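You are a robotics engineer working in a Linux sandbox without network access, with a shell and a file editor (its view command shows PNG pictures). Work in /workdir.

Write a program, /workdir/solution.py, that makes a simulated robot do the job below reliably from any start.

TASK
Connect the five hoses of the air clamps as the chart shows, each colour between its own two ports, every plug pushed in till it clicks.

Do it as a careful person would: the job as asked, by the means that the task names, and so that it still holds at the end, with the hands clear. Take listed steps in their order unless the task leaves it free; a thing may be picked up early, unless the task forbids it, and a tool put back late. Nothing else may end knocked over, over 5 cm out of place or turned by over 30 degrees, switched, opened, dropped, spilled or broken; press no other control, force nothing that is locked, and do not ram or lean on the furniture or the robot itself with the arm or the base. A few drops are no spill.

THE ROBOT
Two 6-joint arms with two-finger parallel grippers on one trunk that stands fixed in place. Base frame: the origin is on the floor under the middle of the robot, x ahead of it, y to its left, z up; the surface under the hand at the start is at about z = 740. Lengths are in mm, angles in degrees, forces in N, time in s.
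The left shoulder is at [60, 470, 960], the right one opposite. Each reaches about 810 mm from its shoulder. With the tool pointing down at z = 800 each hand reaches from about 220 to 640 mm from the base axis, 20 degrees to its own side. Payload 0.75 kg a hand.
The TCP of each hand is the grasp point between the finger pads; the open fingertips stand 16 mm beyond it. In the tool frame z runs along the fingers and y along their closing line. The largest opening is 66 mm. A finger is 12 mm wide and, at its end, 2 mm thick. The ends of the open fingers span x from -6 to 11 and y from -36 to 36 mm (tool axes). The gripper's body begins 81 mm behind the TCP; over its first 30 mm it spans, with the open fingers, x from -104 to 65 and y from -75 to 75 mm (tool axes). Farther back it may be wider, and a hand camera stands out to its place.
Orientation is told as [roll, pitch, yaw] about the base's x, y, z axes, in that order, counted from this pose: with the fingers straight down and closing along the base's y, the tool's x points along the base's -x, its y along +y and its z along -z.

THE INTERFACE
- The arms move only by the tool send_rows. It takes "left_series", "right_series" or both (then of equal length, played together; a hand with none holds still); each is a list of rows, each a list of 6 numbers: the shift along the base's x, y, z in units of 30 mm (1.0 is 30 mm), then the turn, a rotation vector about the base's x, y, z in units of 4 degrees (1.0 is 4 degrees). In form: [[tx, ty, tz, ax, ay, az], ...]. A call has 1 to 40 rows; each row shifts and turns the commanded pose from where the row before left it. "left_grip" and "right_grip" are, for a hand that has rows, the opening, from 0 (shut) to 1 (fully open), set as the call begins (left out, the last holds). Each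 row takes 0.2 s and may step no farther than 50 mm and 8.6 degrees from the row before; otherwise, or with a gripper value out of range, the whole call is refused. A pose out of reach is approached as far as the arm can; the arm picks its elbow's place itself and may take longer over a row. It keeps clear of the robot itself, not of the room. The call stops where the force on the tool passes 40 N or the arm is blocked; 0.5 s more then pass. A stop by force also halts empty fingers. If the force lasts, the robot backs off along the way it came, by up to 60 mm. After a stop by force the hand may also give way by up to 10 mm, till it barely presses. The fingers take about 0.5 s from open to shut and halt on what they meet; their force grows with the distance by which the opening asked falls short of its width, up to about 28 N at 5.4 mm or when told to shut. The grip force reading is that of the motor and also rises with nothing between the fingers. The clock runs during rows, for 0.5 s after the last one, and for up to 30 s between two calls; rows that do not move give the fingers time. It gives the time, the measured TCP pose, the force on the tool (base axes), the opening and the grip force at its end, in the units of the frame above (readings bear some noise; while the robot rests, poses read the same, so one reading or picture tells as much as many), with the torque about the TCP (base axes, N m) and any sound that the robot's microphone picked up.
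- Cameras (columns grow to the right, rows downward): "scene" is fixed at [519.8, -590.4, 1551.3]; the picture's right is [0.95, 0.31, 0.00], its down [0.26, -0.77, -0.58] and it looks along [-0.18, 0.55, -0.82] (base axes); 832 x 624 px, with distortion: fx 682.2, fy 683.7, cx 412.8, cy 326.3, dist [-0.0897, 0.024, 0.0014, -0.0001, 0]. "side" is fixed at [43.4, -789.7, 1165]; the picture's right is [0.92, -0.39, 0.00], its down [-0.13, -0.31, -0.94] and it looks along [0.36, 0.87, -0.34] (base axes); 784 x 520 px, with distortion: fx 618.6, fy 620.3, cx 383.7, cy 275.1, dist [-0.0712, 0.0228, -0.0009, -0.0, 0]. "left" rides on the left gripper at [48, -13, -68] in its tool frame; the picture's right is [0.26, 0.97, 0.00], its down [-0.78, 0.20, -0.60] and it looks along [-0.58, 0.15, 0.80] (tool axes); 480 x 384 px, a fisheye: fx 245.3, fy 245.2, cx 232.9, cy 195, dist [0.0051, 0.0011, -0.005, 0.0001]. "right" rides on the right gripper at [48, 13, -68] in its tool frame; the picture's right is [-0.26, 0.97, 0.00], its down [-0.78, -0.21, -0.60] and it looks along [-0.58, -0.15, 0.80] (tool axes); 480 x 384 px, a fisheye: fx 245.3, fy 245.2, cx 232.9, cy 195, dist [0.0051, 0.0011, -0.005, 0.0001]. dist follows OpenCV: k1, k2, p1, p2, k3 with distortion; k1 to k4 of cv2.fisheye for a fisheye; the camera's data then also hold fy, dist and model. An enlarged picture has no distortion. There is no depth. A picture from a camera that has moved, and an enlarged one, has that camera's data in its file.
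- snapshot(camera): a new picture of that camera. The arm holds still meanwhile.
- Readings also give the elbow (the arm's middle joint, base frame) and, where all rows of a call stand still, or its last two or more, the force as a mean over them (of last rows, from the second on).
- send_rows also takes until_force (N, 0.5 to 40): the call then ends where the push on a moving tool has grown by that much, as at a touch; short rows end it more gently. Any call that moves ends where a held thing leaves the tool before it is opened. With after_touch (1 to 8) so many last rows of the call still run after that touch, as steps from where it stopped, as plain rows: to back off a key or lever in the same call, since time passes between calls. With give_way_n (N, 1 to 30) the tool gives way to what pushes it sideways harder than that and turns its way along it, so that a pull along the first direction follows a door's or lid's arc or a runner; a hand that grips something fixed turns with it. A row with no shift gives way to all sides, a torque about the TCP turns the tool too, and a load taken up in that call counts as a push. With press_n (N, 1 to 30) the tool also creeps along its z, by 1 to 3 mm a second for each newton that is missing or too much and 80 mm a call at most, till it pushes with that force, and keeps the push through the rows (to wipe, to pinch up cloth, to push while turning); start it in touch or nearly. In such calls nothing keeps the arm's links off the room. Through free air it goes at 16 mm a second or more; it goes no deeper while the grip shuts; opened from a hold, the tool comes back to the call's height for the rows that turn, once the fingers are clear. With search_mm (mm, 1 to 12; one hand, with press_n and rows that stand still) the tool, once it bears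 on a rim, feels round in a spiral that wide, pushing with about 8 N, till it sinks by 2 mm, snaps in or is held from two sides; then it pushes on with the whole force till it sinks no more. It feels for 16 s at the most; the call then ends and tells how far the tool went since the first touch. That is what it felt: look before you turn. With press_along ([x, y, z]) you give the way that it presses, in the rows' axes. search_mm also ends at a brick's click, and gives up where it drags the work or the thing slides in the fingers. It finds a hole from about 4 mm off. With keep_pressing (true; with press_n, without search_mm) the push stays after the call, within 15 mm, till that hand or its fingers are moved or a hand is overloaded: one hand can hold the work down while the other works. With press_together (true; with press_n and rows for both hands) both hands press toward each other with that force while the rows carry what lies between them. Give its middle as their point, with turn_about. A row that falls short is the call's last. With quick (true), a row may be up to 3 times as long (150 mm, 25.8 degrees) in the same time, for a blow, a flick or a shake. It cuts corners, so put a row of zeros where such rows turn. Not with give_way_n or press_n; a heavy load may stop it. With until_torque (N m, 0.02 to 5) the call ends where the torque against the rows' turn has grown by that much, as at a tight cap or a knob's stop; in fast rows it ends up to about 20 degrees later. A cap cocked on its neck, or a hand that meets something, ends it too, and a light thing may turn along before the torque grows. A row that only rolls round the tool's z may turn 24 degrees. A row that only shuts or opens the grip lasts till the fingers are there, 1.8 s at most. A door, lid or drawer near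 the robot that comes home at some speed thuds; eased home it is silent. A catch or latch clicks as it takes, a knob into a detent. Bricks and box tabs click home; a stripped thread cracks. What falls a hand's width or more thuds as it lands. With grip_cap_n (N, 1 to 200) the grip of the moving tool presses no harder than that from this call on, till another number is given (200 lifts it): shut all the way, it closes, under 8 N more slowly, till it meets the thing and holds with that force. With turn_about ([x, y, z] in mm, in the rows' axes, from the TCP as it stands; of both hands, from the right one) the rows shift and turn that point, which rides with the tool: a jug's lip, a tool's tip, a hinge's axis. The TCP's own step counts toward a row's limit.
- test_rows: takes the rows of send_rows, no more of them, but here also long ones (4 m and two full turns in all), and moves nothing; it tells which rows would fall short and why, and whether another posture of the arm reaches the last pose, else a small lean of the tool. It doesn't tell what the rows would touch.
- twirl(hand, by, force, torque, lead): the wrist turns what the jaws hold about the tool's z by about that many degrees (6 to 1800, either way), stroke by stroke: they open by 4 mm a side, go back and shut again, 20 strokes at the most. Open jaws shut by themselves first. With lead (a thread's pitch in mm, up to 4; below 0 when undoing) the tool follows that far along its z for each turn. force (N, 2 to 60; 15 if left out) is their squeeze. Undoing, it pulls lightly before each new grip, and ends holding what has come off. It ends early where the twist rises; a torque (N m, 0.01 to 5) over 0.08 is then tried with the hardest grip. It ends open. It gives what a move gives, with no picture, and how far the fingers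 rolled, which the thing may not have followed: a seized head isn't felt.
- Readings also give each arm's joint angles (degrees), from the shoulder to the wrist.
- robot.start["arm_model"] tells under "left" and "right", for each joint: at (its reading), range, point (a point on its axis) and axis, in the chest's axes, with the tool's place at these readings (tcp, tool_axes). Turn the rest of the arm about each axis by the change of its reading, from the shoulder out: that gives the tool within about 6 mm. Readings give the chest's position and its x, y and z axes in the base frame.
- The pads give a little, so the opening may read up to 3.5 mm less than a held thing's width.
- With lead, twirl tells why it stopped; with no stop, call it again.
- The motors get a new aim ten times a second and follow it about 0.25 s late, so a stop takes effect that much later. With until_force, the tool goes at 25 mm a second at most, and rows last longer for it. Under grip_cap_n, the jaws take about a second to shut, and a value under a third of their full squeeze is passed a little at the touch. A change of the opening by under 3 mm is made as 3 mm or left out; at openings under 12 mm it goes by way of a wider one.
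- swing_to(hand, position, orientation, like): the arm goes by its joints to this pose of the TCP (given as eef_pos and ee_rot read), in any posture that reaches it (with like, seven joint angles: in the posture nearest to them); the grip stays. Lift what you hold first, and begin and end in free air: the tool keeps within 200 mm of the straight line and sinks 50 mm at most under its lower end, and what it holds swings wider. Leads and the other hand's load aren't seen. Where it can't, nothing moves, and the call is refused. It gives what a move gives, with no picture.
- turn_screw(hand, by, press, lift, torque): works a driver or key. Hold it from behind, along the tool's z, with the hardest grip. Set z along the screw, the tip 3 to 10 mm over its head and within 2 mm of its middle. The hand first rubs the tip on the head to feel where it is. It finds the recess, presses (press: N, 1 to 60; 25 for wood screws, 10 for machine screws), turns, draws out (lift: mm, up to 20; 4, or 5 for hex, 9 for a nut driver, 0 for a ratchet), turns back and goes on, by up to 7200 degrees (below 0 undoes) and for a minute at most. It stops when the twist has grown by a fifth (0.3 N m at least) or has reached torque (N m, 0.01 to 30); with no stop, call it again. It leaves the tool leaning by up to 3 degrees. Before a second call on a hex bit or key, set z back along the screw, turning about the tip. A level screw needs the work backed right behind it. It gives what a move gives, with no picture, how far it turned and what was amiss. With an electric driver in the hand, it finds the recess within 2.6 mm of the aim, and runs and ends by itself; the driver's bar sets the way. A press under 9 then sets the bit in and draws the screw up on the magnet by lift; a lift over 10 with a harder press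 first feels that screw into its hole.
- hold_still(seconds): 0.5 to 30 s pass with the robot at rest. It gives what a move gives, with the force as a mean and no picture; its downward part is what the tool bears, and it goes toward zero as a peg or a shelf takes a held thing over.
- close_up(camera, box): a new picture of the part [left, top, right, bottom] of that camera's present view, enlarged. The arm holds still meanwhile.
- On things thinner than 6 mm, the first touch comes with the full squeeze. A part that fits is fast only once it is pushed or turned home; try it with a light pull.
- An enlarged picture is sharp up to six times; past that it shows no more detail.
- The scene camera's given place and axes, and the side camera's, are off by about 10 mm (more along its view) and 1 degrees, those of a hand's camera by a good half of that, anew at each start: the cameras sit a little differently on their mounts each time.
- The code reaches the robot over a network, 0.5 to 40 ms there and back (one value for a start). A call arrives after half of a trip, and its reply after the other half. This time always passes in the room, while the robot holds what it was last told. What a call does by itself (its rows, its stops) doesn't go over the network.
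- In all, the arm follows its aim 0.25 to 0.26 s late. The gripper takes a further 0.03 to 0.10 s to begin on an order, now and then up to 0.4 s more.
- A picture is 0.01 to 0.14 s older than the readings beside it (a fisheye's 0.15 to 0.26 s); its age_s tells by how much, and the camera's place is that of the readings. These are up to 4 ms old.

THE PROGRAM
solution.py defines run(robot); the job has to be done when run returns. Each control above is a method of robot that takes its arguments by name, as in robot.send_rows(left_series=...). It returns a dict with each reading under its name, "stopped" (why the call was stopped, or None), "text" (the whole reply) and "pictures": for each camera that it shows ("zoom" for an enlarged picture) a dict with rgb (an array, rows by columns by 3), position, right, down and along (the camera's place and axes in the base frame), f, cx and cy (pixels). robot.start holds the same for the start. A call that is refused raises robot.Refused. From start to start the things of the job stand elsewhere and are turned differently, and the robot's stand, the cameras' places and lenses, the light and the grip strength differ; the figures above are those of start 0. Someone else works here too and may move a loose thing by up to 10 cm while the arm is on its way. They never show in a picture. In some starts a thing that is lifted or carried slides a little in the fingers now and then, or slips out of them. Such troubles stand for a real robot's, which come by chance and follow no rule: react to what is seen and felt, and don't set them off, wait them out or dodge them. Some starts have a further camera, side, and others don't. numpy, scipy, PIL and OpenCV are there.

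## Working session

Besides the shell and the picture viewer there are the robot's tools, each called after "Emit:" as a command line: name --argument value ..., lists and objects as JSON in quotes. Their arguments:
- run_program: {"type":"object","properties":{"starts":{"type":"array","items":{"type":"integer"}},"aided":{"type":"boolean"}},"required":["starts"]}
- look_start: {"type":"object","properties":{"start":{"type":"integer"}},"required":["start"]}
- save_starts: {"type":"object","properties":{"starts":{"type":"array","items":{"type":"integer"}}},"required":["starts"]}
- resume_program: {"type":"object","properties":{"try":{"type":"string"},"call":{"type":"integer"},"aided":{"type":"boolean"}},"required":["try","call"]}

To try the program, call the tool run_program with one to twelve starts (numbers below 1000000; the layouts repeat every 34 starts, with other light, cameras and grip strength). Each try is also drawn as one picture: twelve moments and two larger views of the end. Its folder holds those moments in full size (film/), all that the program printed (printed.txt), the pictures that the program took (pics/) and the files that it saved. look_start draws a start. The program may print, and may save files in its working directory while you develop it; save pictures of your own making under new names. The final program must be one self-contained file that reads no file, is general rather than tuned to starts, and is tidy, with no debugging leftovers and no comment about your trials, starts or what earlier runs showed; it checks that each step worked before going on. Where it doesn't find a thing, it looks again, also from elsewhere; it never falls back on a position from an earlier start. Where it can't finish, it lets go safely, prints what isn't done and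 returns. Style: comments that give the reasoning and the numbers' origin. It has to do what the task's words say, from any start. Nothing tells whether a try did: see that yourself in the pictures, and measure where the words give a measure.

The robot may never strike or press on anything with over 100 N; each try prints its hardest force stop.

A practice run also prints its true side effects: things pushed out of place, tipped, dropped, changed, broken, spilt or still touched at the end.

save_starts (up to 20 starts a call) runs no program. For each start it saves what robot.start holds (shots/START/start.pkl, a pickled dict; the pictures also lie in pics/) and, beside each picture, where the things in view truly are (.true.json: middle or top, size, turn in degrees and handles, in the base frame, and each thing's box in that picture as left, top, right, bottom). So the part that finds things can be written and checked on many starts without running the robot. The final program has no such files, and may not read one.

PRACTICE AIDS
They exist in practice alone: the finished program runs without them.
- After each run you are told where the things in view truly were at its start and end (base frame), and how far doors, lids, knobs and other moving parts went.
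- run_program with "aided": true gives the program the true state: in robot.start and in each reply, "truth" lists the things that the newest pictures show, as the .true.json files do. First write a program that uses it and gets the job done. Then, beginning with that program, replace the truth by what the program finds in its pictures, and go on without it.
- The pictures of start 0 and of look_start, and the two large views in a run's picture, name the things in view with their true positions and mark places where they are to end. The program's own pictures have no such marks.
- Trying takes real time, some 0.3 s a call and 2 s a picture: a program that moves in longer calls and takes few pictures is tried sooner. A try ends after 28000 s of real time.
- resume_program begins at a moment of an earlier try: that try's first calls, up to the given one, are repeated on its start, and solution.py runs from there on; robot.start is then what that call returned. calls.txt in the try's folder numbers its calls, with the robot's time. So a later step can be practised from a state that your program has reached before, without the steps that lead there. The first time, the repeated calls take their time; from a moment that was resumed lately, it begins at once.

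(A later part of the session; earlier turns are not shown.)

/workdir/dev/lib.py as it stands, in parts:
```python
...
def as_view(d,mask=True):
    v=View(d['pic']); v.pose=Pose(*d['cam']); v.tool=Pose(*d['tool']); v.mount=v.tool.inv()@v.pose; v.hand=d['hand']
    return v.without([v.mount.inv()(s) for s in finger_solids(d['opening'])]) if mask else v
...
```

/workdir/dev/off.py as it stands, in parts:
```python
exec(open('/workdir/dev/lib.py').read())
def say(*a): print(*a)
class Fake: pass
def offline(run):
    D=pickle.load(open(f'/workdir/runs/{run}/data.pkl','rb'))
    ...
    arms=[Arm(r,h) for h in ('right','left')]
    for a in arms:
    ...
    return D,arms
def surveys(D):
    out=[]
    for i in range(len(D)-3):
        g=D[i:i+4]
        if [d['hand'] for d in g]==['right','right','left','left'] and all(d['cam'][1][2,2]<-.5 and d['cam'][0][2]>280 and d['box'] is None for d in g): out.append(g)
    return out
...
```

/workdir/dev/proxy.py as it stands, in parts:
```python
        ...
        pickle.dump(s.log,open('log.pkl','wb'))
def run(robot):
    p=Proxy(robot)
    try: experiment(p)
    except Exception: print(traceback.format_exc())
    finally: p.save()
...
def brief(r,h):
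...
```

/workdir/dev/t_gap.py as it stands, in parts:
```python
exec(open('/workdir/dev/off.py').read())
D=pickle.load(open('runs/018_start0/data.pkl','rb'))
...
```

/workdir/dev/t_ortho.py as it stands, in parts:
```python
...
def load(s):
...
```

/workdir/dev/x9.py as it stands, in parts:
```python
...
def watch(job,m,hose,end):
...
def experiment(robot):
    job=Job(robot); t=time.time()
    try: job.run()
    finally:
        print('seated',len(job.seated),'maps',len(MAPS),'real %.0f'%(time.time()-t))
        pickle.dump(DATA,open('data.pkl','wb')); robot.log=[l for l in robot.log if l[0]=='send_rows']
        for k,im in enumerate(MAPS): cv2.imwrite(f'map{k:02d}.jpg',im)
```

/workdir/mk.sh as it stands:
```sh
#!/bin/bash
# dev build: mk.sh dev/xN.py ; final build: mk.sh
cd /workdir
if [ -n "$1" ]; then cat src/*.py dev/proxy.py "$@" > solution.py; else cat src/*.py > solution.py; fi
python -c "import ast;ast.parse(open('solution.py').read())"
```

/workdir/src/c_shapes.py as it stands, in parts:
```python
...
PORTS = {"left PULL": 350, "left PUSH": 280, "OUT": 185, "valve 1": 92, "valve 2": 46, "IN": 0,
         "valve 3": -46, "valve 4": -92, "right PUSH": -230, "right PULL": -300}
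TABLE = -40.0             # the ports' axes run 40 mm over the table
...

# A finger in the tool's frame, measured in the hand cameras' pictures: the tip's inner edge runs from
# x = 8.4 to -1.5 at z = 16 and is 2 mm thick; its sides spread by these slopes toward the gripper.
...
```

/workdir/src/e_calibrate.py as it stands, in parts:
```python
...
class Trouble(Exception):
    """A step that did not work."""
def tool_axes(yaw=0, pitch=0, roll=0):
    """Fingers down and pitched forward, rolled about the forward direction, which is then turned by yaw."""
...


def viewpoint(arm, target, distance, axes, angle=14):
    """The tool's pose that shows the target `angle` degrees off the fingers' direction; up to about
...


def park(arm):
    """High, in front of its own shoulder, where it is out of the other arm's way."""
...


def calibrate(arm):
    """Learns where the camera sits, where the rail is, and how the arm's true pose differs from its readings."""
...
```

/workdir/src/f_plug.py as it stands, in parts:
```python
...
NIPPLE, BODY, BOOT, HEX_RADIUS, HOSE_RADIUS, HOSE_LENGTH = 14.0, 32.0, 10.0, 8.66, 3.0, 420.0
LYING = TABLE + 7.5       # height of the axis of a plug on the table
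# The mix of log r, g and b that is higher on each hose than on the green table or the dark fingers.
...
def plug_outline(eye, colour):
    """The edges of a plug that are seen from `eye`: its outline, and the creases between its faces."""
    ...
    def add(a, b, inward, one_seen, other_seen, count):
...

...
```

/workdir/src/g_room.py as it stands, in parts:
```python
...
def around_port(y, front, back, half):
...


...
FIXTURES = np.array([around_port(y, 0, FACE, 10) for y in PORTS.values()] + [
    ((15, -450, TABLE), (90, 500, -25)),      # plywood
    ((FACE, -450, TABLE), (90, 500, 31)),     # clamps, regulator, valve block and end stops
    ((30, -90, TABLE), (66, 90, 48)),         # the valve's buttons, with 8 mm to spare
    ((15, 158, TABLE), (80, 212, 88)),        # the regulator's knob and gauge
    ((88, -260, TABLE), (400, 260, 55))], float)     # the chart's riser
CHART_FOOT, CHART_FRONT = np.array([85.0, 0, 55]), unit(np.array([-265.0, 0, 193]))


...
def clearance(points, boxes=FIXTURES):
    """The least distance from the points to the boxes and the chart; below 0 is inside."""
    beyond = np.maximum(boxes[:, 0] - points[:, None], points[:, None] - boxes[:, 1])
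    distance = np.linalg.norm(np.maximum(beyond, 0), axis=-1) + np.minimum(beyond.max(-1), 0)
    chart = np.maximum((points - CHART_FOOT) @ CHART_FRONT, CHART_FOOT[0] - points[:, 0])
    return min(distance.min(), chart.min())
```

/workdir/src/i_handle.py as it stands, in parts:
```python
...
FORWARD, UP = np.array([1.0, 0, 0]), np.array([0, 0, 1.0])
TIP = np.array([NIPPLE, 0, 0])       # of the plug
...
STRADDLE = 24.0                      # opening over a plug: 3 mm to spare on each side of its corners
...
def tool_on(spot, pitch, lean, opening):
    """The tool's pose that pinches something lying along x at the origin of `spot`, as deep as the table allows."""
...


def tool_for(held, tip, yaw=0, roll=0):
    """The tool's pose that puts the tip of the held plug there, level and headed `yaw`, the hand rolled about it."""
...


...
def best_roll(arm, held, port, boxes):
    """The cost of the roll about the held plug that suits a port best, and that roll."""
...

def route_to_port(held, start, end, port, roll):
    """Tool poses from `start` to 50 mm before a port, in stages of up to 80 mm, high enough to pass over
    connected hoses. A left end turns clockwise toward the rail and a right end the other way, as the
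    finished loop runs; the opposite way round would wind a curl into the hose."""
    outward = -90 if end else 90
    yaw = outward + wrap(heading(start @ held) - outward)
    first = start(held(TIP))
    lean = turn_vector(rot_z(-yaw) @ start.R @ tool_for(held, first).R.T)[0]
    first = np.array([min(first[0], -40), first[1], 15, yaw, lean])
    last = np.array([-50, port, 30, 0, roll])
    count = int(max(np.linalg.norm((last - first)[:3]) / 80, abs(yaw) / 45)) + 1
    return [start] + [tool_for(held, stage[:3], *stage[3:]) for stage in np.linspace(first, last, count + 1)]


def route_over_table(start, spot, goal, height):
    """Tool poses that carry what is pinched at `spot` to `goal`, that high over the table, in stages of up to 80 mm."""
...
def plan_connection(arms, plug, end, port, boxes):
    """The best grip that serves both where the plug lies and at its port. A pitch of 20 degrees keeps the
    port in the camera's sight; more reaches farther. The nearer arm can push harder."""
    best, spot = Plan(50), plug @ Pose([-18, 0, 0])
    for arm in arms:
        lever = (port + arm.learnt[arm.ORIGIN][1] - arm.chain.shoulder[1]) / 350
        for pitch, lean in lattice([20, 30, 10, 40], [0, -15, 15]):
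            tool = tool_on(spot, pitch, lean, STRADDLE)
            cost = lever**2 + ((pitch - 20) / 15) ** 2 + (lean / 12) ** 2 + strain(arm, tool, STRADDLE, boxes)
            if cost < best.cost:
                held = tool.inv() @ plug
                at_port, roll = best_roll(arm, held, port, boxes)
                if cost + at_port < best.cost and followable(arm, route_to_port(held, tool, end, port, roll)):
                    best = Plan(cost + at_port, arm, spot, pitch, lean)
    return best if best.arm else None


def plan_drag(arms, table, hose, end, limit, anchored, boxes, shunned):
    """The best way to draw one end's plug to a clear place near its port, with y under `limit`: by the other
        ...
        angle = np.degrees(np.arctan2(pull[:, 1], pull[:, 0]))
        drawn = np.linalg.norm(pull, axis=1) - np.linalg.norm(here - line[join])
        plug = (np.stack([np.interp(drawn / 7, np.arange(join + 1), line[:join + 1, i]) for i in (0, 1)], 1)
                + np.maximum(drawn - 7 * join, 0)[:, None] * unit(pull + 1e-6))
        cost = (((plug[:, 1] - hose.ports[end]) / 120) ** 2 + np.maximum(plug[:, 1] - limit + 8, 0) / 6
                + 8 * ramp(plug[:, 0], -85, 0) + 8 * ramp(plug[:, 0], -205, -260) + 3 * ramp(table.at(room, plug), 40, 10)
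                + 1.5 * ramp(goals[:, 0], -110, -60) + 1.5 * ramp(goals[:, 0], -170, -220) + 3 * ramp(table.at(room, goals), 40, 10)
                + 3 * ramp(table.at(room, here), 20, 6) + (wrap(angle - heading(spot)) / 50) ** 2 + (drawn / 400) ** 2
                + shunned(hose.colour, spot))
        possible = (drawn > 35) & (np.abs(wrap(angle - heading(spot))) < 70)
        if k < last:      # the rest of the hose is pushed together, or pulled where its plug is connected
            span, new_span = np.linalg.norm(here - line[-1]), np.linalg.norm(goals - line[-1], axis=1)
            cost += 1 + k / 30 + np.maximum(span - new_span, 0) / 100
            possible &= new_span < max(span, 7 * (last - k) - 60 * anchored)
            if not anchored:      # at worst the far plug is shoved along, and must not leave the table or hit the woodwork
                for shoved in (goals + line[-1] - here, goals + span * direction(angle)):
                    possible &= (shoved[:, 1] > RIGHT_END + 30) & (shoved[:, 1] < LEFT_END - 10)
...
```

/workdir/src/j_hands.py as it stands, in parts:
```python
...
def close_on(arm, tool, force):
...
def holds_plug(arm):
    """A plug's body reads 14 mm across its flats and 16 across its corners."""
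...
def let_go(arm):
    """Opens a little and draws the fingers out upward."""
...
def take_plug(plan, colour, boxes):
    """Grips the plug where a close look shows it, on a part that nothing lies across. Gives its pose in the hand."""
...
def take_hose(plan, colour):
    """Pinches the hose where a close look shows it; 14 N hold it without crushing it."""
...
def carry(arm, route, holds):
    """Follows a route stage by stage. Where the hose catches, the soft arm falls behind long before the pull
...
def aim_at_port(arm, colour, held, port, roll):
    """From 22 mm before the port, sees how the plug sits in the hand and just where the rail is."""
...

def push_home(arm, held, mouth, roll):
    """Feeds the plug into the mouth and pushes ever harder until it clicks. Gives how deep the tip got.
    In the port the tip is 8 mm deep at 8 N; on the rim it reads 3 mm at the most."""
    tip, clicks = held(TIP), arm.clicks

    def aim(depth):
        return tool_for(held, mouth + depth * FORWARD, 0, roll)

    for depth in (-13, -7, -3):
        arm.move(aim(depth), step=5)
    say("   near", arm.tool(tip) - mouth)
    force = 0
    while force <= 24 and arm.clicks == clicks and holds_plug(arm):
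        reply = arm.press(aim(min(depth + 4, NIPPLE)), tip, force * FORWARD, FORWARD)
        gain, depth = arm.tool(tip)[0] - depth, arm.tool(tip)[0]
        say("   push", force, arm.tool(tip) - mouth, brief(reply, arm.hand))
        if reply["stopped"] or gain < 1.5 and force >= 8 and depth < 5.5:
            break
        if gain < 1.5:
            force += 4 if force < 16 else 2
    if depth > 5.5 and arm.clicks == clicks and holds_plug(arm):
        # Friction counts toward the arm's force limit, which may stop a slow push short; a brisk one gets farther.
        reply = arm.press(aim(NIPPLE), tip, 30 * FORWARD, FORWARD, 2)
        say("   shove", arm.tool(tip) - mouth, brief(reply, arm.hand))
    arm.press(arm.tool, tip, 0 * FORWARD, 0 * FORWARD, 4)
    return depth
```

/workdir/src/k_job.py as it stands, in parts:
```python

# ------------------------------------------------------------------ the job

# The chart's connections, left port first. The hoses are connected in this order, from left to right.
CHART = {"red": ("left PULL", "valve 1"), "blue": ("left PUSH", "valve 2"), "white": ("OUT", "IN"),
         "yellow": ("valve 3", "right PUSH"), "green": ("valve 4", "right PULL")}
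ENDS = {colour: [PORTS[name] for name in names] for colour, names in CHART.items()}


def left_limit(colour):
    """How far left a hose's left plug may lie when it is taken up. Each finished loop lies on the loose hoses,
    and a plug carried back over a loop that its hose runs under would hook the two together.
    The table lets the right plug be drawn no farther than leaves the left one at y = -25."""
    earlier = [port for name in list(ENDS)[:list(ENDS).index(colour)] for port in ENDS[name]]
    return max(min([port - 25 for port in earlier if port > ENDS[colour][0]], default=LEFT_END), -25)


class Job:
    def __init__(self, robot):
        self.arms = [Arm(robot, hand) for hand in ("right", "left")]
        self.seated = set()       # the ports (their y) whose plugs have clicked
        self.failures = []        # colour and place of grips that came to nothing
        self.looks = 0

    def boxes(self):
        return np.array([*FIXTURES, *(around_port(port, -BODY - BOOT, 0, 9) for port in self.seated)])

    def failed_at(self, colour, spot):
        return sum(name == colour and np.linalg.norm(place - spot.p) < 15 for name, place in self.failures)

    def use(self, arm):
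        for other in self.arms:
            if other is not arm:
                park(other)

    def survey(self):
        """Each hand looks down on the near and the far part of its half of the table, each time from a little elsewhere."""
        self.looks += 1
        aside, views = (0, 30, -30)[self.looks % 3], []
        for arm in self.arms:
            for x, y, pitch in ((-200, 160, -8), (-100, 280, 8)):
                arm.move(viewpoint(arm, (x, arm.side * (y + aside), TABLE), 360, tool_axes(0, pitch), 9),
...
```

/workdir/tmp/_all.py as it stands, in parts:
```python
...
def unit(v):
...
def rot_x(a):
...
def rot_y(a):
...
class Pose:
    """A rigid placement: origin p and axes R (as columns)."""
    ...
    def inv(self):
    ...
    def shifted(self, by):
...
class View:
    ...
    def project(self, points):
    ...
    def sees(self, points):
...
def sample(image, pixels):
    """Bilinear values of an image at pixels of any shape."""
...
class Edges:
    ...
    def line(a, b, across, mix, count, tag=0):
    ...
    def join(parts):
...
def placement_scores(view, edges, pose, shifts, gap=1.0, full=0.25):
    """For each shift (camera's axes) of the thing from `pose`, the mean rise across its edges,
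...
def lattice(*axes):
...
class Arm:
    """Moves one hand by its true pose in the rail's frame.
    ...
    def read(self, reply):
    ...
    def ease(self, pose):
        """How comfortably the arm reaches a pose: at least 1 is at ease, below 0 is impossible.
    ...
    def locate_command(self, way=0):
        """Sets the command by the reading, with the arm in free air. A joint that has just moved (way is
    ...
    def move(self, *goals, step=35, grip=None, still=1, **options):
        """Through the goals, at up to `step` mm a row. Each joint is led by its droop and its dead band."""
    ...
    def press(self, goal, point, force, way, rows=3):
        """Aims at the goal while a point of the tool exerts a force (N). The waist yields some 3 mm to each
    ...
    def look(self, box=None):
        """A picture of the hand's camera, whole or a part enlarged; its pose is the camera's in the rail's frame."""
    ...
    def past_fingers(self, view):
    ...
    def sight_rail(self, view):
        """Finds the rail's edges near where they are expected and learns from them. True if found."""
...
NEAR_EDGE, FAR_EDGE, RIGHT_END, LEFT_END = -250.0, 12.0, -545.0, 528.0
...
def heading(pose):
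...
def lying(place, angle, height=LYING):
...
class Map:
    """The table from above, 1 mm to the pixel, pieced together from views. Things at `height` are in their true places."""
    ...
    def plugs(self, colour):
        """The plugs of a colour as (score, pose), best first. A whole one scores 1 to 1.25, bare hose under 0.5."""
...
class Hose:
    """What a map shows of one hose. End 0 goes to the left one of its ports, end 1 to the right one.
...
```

```bash
cd /workdir && python - <<'EOF'
p='src/g_room.py'; s=open(p).read()
s=s.replace('''CHART_FOOT, CHART_FRONT = np.array([85.0, 0, 55]), unit(np.array([-265.0, 0, 193]))
''','')
s=s.replace('''    chart = np.maximum((points - CHART_FOOT) @ CHART_FRONT, CHART_FOOT[0] - points[:, 0])
''','''    x, _, height = CHART.inv()(points).T
    chart = np.maximum(height, -x)
''')
open(p,'w').write(s)

p='src/c_shapes.py'; s=open(p).read()
s=s.replace('''# A finger in the tool's frame''','''# The chart leans behind the rail. Its frame, from two hand cameras' pictures of it: the origin is the middle
# of its lower edge, x runs up the sheet. It draws the ports in the rail's order, and 150 to 168 mm up
# only the ten lines that leave them are to be seen, at these y.
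CHART = Pose([90.5, 0, 56], rot_y(-60.5))
CHART_LINES = np.array([176.5, 134.5, 80.5, 33, 3.5, -25.5, -54.5, -84.5, -136.5, -178])
# Each ink's log (r - g, b - g) less the paper's; a shadow does not change these.
INKS = {"red": (0.65, -0.05), "blue": (-0.27, 0.38), "white": (0, 0), "yellow": (0.1, -0.63), "green": (-0.39, -0.3)}


def connections_in(view):
    """Each colour's two ports (their y), left first, as the chart in this view shows them; None if it is unclear."""
    ys = np.arange(-200, 200.1, 0.5)
    points = view.pose.inv()(CHART(lattice(np.arange(150, 168.1, 2), ys, [0]))).reshape(-1, len(ys), 3)
    r, g, b = np.log(sample(view.smooth, view.project(points))).mean(0).T
    tint = np.stack([r - g, b - g], 1)
    tint = cv2.blur(tint - np.median(tint, 0), (1, 7))
    spots = np.searchsorted(ys, CHART_LINES + np.arange(-12, 12.1, 0.5)[:, None])      # the view may be a little off
    spots = spots[np.linalg.norm(tint[spots], axis=-1).sum(1).argmax()]
    misfit = np.linalg.norm(tint[spots, None] - np.array(list(INKS.values())), axis=-1)
    ends = {colour: [y for y, ink in zip(PORTS.values(), misfit.argmin(1)) if ink == k] for k, colour in enumerate(INKS)}
    return ends if view.sees(points[:, spots]).all() and all(len(ports) == 2 for ports in ends.values()) else None


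# A finger in the tool's frame''')
open(p,'w').write(s)

p='src/e_calibrate.py'; s=open(p).read()
s+='''

def read_chart(arms):
    """The connections, from left to right, read by the first of several views that shows them clearly."""
    for distance, yaw in ((340, 25), (300, 35), (380, 20)):
        for arm, other in (arms, arms[::-1]):
            park(other)
            arm.move(viewpoint(arm, CHART((160, arm.side * 40, 0)), distance, tool_axes(-arm.side * yaw, 50), 12), grip=66.1)
            ends = connections_in(arm.past_fingers(arm.look()))
            if ends:
                return dict(sorted(ends.items(), key=lambda item: -item[1][0]))
    raise Trouble("the chart could not be read")
'''
open(p,'w').write(s)

p='src/f_plug.py'; s=open(p).read()
s+='''

def gap_in_port(view, colour, port):
    """How far short of home the plug in a port stands, judged by the outline of its rear, where no brass
    is behind it. None if the port is empty: that scores 0.1 at the most, and a plug at least 0.4."""
    gaps, best = np.arange(-3, NIPPLE, 0.5), (0.2, None)
    for roll in range(0, 60, 6):
        plug = Pose([0, port, 0], rot_x(roll))
        edges = plug_outline(plug.inv()(view.pose.p), colour)
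        scores = placement_scores(view, edges[(edges.tag == "outline") & (edges.points[:, 0] < -6)],
                                  view.pose.inv() @ plug, np.outer(-gaps, view.pose.R[0]), 1, 0.35)
        if scores.max() > best[0]:
            best = scores.max(), gaps[scores.argmax()]
    return best[1]
'''
open(p,'w').write(s)

p='src/j_hands.py'; s=open(p).read()
a=s.index('def push_home')
s=s[:a]+'''def push_home(arm, held, mouth, roll):
    """Pushes the plug into the mouth, ever harder, until it clicks. True if it did.
    In the port the tip is 8 mm deep at 8 N; on the rim it reads 3 mm at the most."""
    tip, clicks = held(TIP), arm.clicks

    def aim(depth):
        return tool_for(held, mouth + depth * FORWARD, 0, roll)

    force, depth = 0, arm.tool(tip)[0]
    while force <= 24 and arm.clicks == clicks and holds_plug(arm):
        reply = arm.press(aim(min(depth + 4, NIPPLE)), tip, force * FORWARD, FORWARD)
        gain, depth = arm.tool(tip)[0] - depth, arm.tool(tip)[0]
        say("   push", force, arm.tool(tip) - mouth, brief(reply, arm.hand))
        if reply["stopped"] or gain < 1.5 and force >= 8 and depth < 5.5:
            break
        if gain < 1.5:
            force += 4 if force < 16 else 2
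    if depth > 5.5 and arm.clicks == clicks and holds_plug(arm):
        # Friction counts toward the arm's force limit, which may stop a slow push short; a brisk one gets farther.
        reply = arm.press(aim(NIPPLE), tip, 30 * FORWARD, FORWARD, 2)
        say("   shove", arm.tool(tip) - mouth, brief(reply, arm.hand))
    arm.press(arm.tool, tip, 0 * FORWARD, 0 * FORWARD, 4)
    arm.locate_command()
    say("   RESULT", arm.hand, mouth, "force", force, "clicked", arm.clicks > clicks)
    return arm.clicks > clicks


def plug_in(arm, colour, held, port, roll, boxes):
    """Tries the port's middle twice, then a little to each side. True once the plug has clicked."""
    for aside, up in ((0, 0), (0, 0), (0, 1.5), (0, -1.5), (1.5, 0), (-1.5, 0)):
        held = aim_at_port(arm, colour, held, port, roll)
        cost, roll = best_roll(arm, held, port, boxes)
        if not np.isfinite(cost):      # the plug has slid so far that the fingers would meet the rail
            return False
        mouth = np.array([0, port + aside, up])
        for depth in (-13, -7, -3):
            arm.move(tool_for(held, mouth + depth * FORWARD, 0, roll), step=5)
        say("   near", arm.tool(held(TIP)) - mouth)
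        if push_home(arm, held, mouth, roll):
            return True
    return False
'''
open(p,'w').write(s)

open('src/k_job.py','w').write('''

# ------------------------------------------------------------------ the job

class Job:
    def __init__(self, robot):
        self.arms = [Arm(robot, hand) for hand in ("right", "left")]
        self.ends = {}            # each colour's ports (their y), in the order of work: from left to right
        self.seated = set()       # the ports whose plugs are home
        self.tried = []           # colour and place of earlier grips, which are shunned if they have to be done again
        self.surveys = 0

    def boxes(self, but=None):
        return np.array([*FIXTURES, *(around_port(port, -BODY - BOOT, 0, 9) for port in self.seated if port != but)])

    def tries_at(self, colour, spot):
        return sum(name == colour and np.linalg.norm(place - spot.p) < 15 for name, place in self.tried)

    def left_limit(self, colour):
        """How far left a hose's left plug may lie when it is taken up. Each finished loop lies on the loose hoses,
        and a plug carried back over a loop that its hose runs under would hook the two together.
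        The table lets the right plug be drawn no farther than leaves the left one at y = -25."""
        own, other = self.ends[colour]
        earlier = [port for ports in self.ends.values() if ports[0] > own for port in ports if port > own]
        return LEFT_END if other in self.seated or not earlier else max(min(earlier) - 25, -25)

    def use(self, arm):
        for other in self.arms:
            if other is not arm:
                park(other)

    def survey(self):
        """Each hand looks down on the near and the far part of its half of the table, each time from a little
        elsewhere. The hand that is nearer the middle goes first, to make room for the other."""
        self.surveys += 1
        aside, views = (0, 30, -30)[self.surveys % 3], []
        for arm in sorted(self.arms, key=lambda arm: arm.side * arm.tool.p[1]):
            for x, y, pitch in ((-200, 160, -8), (-100, 280, 8)):
                arm.move(viewpoint(arm, (x, arm.side * (y + aside), TABLE), 360, tool_axes(0, pitch), 9),
                         step=45, grip=66.1, still=1)
                views.append(arm.past_fingers(arm.look()))
        return Map(views)

    def drag(self, table, hose, end):
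        colour = hose.colour
        plan = plan_drag(self.arms, table, hose, end, LEFT_END if end else self.left_limit(colour),
                         hose.ports[1 - end] in self.seated, self.boxes(), lambda spot: 4 * self.tries_at(colour, spot))
        if plan is None:
            raise Trouble(f"the {colour} hose cannot be reached")
        arm = plan.arm
        say("DRAG", colour, end, arm.hand, "plug" if plan.by_plug else "hose", plan.spot.p[:2], "->", plan.goal.p[:2],
            "lean", plan.lean, "cost %.1f" % plan.cost)
        self.use(arm)
        self.tried.append((colour, plan.spot.p))
        try:
            if plan.by_plug:
                take_plug(plan, colour, self.boxes())
            else:
                take_hose(plan, colour)
            carry(arm, route_over_table(arm.tool, plan.spot, plan.goal, 40 if plan.by_plug else 25),
                  holds_plug if plan.by_plug else holds_hose)
        finally:
            let_go(arm)

    def connect(self, plan, colour, end):
        arm, port = plan.arm, self.ends[colour][end]
        say("CONNECT", colour, port, arm.hand, plan.spot.p[:2], round(heading(plan.spot)), "pitch", plan.pitch, "lean", plan.lean,
            "cost %.1f" % plan.cost)
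        self.use(arm)
        self.tried.append((colour, plan.spot.p))
        try:
            held = take_plug(plan, colour, self.boxes())
            _, roll = best_roll(arm, held, port, self.boxes())
            route = route_to_port(held, arm.tool, end, port, roll)
            carry(arm, route, holds_plug)
            if not plug_in(arm, colour, held, port, roll, self.boxes()):
                arm.move(route[-1], step=15)
                arm.move(*route[::-1], step=25)      # back to where it lay
                raise Trouble(f"the {colour} plug did not go in")
            self.seated.add(port)
        finally:
            let_go(arm)

    def work_on(self, colour, end, only_clear=False):
        """Connects one end, or with only_clear just draws it to its own side. Every attempt begins with a
        new survey, so whatever has slipped or been moved is found where it now lies."""
        port = self.ends[colour][end]
        for _ in range(8):
            if port in self.seated:
                return
            try:
                table = self.survey()
                hose = Hose(table, colour, self.ends[colour], self.seated)
                plug = hose.plugs[end]
                watch(self, table, hose, end)
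                in_place = end == 1 or (hose.line[0] if plug is None else plug([-14, 0, 0]))[1] < self.left_limit(colour) + 20
                if only_clear and in_place:
                    return
                plan = None
                if in_place and plug is not None and self.tries_at(colour, plug @ Pose([-18, 0, 0])) < 2:
                    plan = plan_connection(self.arms, plug, end, port, self.boxes())
                if plan:
                    self.connect(plan, colour, end)
                else:
                    self.drag(table, hose, end)
            except Trouble as trouble:
                print(f"Looking again: {trouble}.")
                say("TROUBLE", trouble)

    def gaps(self, ports):
        """Looks down on neighbouring ports and tells by how much each one's plug is short of home."""
        target = (-15, np.mean(ports), 0)
        arm, pose = max(((arm, viewpoint(arm, target, 190, tool_axes(0, pitch), 12)) for arm in self.arms for pitch in (20, 30)),
                        key=lambda option: option[0].ease(option[1]))
        self.use(arm)
        arm.move(pose, grip=66.1)
        view = arm.past_fingers(arm.look())
        arm.sight_rail(view)
        gaps = {port: gap_in_port(view, colour, port) for colour, own in self.ends.items() for port in own if port in ports}
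        say("GAPS", arm.hand, gaps)
        return gaps

    def push_again(self, port, gap):
        """Takes hold of a plug that sits loose in its port and pushes it home."""
        held, boxes = tool_on(lying((-18, 0), 0, 0), 20, 0, STRADDLE).inv(), self.boxes(but=port)
        cost, roll, arm = min(((cost + leverage_cost(arm, port), roll, arm) for arm in self.arms
                               for cost, roll in [best_roll(arm, held, port, boxes)]), key=lambda option: option[0])
        if not np.isfinite(cost):
            return
        self.use(arm)
        tool = tool_for(held, (NIPPLE - gap, port, 0), 0, roll)
        arm.move(tool.shifted([-40, 0, 120]), tool.shifted([-10, 0, 50]), grip=STRADDLE)
        arm.sight_rail(arm.past_fingers(arm.look()))
        try:
            close_on(arm, tool, 200)
            push_home(arm, held, np.array([0, port, 0]), roll)
        finally:
            let_go(arm)

    def inspect(self):
        """A tug on a hose can undo a connection, so all are checked by sight. A plug that is home
        measures under 2 mm short; one that rests against the latch stands out by 5 mm."""
        ports = list(PORTS.values())
        for pair in zip(ports[::2], ports[1::2]):
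            gaps = self.gaps(pair)
            loose = {port: gap for port, gap in gaps.items() if gap is not None and gap > 3.5}
            for port, gap in loose.items():
                self.push_again(port, gap)
            for port, gap in (self.gaps(pair) if loose else gaps).items():
                (self.seated.add if gap is not None and gap <= 3.5 else self.seated.discard)(port)

    def do(self):
        for arm in self.arms:
            self.use(arm)
            calibrate(arm)
        self.ends = read_chart(self.arms[::-1])
        say("CHART", self.ends)
        for colour, ports in self.ends.items():
            if ports[0] < 0:      # out from under the places where the left loops will lie
                self.work_on(colour, 0, only_clear=True)
        for _ in range(4):
            for colour in self.ends:
                for end in (0, 1):
                    self.work_on(colour, end)
            self.inspect()
            if len(self.seated) == len(PORTS):
                return


def run(robot):
    job = Job(robot)
    try:
        job.do()
    except (Trouble, robot.Refused) as trouble:
        print(f"Stopped: {trouble}.")
    for arm in job.arms:
        park(arm)
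    missing = [name for name, port in PORTS.items() if port not in job.seated]
    print(f"Not done: no plug is home in {', '.join(missing)}." if missing else "All five hoses are connected.")
''')

p='src/i_handle.py'; s=open(p).read()
s=s.replace('shunned(hose.colour, spot)','shunned(spot)')
s=s.replace('''def route_to_port(''','''def leverage_cost(arm, port):
    """The farther a port is to the side of the shoulder, the less hard the arm can push there."""
    return ((port + arm.learnt[arm.ORIGIN][1] - arm.chain.shoulder[1]) / 350) ** 2


def route_to_port(''')
s=s.replace('''        lever = (port + arm.learnt[arm.ORIGIN][1] - arm.chain.shoulder[1]) / 350
''','')
s=s.replace("cost = lever**2 + ((pitch","cost = leverage_cost(arm, port) + ((pitch")
s=s.replace('''more reaches farther. The nearer arm can push harder."""''','''more reaches farther."""''')
open(p,'w').write(s)

p='dev/proxy.py'; s=open(p).read()
s=s.replace('def run(robot):','_run=run\ndef run(robot):')
open(p,'w').write(s)
p='dev/x9.py'; s=open(p).read()
s=s.replace('''    job=Job(robot); t=time.time()
    try: job.run()
    finally:
        print('seated',len(job.seated),'maps',len(MAPS),'real %.0f'%(time.time()-t))''','''    t=time.time()
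    try: _run(robot)
    finally:
        print('maps',len(MAPS),'real %.0f'%(time.time()-t))''')
open(p,'w').write(s)
p='dev/off.py'; s=open(p).read()
s=s.replace("==['right','right','left','left'] and"," in (['right','right','left','left'],['left','left','right','right']) and")
s+='\nENDS={"red":[350,92],"blue":[280,46],"white":[185,0],"yellow":[-46,-230],"green":[-92,-300]}\n'
open(p,'w').write(s)
EOF
cat > dev/t_ch3.py <<'EOF'
exec(open('/workdir/dev/off.py').read())
D=pickle.load(open('runs/018_start0/data.pkl','rb'))
for d in D: print(d['tag'],connections_in(as_view(d)))
print(CHART((186,0,0)), clearance(np.array([[170,0,218.]])), clearance(np.array([[70,0,70.]])), clearance(np.array([[0,-400,70.]])))
EOF
python dev/t_ch3.py; ./mk.sh dev/x9.py
```

```text
chart {'red': [350, 92], 'blue': [280, 46], 'white': [185, 0], 'yellow': [-46, -230], 'green': [-92, -300]}
('port', -70, 0) None
('port', -70, 20) None
('port', -265, 0) None
('port', -265, 20) None
chart {'red': [350, 92], 'blue': [280, 46], 'white': [185, 0], 'yellow': [-46, -230], 'green': [-92, -300]}
chart {'red': [350, 92], 'blue': [280, 46], 'white': [185, 0], 'yellow': [-46, -230], 'green': [-92, -300]}
('port', 315, 0) None
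('port', 315, 20) None
('port', 140, 0) None
('port', 140, 20) None
('port', 25, 20) None
[182.09   0.   217.89] 10.579338909539636 22.360679774997898 42.9116534288764
```

```bash
cd /workdir && python - <<'EOF'
p='src/f_plug.py'; s=open(p).read()
s=s.replace("None if the port is empty: that","Infinite if the port is empty: that").replace("(0.2, None)","(0.2, np.inf)")
s=s.replace("LYING = TABLE + 7.5 ","HOME = 3.5                # a plug that is home measures under 2 mm short, one that rests against the latch 5 mm\nLYING = TABLE + 7.5 ")
open(p,'w').write(s)
p='src/k_job.py'; s=open(p).read()
a=s.index('    def gaps('); b=s.index('    def push_again')
s=s[:a]+'''    def gaps(self, ports):
        """Looks down on neighbouring ports and tells by how much each one's plug is short of home.
        What does not seem home gets a second look from elsewhere."""
        gaps = dict.fromkeys(ports, np.inf)
        for distance, yaw in ((190, 0), (170, 15)):
            arm, pose = max(((arm, viewpoint(arm, (-15, np.mean(ports), 0), distance, tool_axes(-arm.side * yaw, pitch), 12))
                             for arm in self.arms for pitch in (20, 30)), key=lambda option: option[0].ease(option[1]))
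            self.use(arm)
            arm.move(pose, grip=66.1)
            view = arm.past_fingers(arm.look())
            arm.sight_rail(view)
            gaps = {port: min(gaps[port], gap_in_port(view, colour, port))
                    for colour, own in self.ends.items() for port in own if port in ports}
            say("GAPS", arm.hand, gaps)
            if max(gaps.values()) <= HOME:
                break
        return gaps

'''+s[b:]
s=s.replace('''so all are checked by sight. A plug that is home
        measures under 2 mm short; one that rests against the latch stands out by 5 mm."""''','''so all are checked by sight."""''')
s=s.replace("if gap is not None and gap > 3.5}","if HOME < gap < np.inf}").replace("if gap is not None and gap <= 3.5 else","if gap <= HOME else")
open(p,'w').write(s)
EOF
./mk.sh dev/x9.py
cat > dev/sum.py <<'EOF'
import sys,glob,re
for d in sorted(glob.glob(f'/workdir/runs/{sys.argv[1]}_start*'),key=lambda d:int(d.split('start')[1])):
    L=open(d+'/dev.txt').read().split('\n'); out=[]
    for l in L:
        w=l.split()
        if not w: continue
        if w[0]=='DRAG': out.append(f'd:{w[1][0]}{w[2]}{w[4][0]}')
        elif w[0]=='RESULT': out.append(f"{w[1][0]}{w[w.index('force')+1]}{'' if w[-1]=='True' else 'X'}")
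        elif w[0]=='shove': out.append('^')
        elif w[0]=='TROUBLE': out.append('['+' '.join(w[2:])+']')
        elif w[0]=='GAPS': out.append('g'+','.join(re.findall(r'(?:float64\(|: )(-?[\d.]+|inf)',l)))
        elif w[0]=='sight' and w[2]=='False': out.append('nosight')
        elif w[0]=='held' and float(w[-2])<=.45: out.append('nofit')
    print(d.split('start')[1],':',' '.join(out))
EOF
```

```text
(no output)
```

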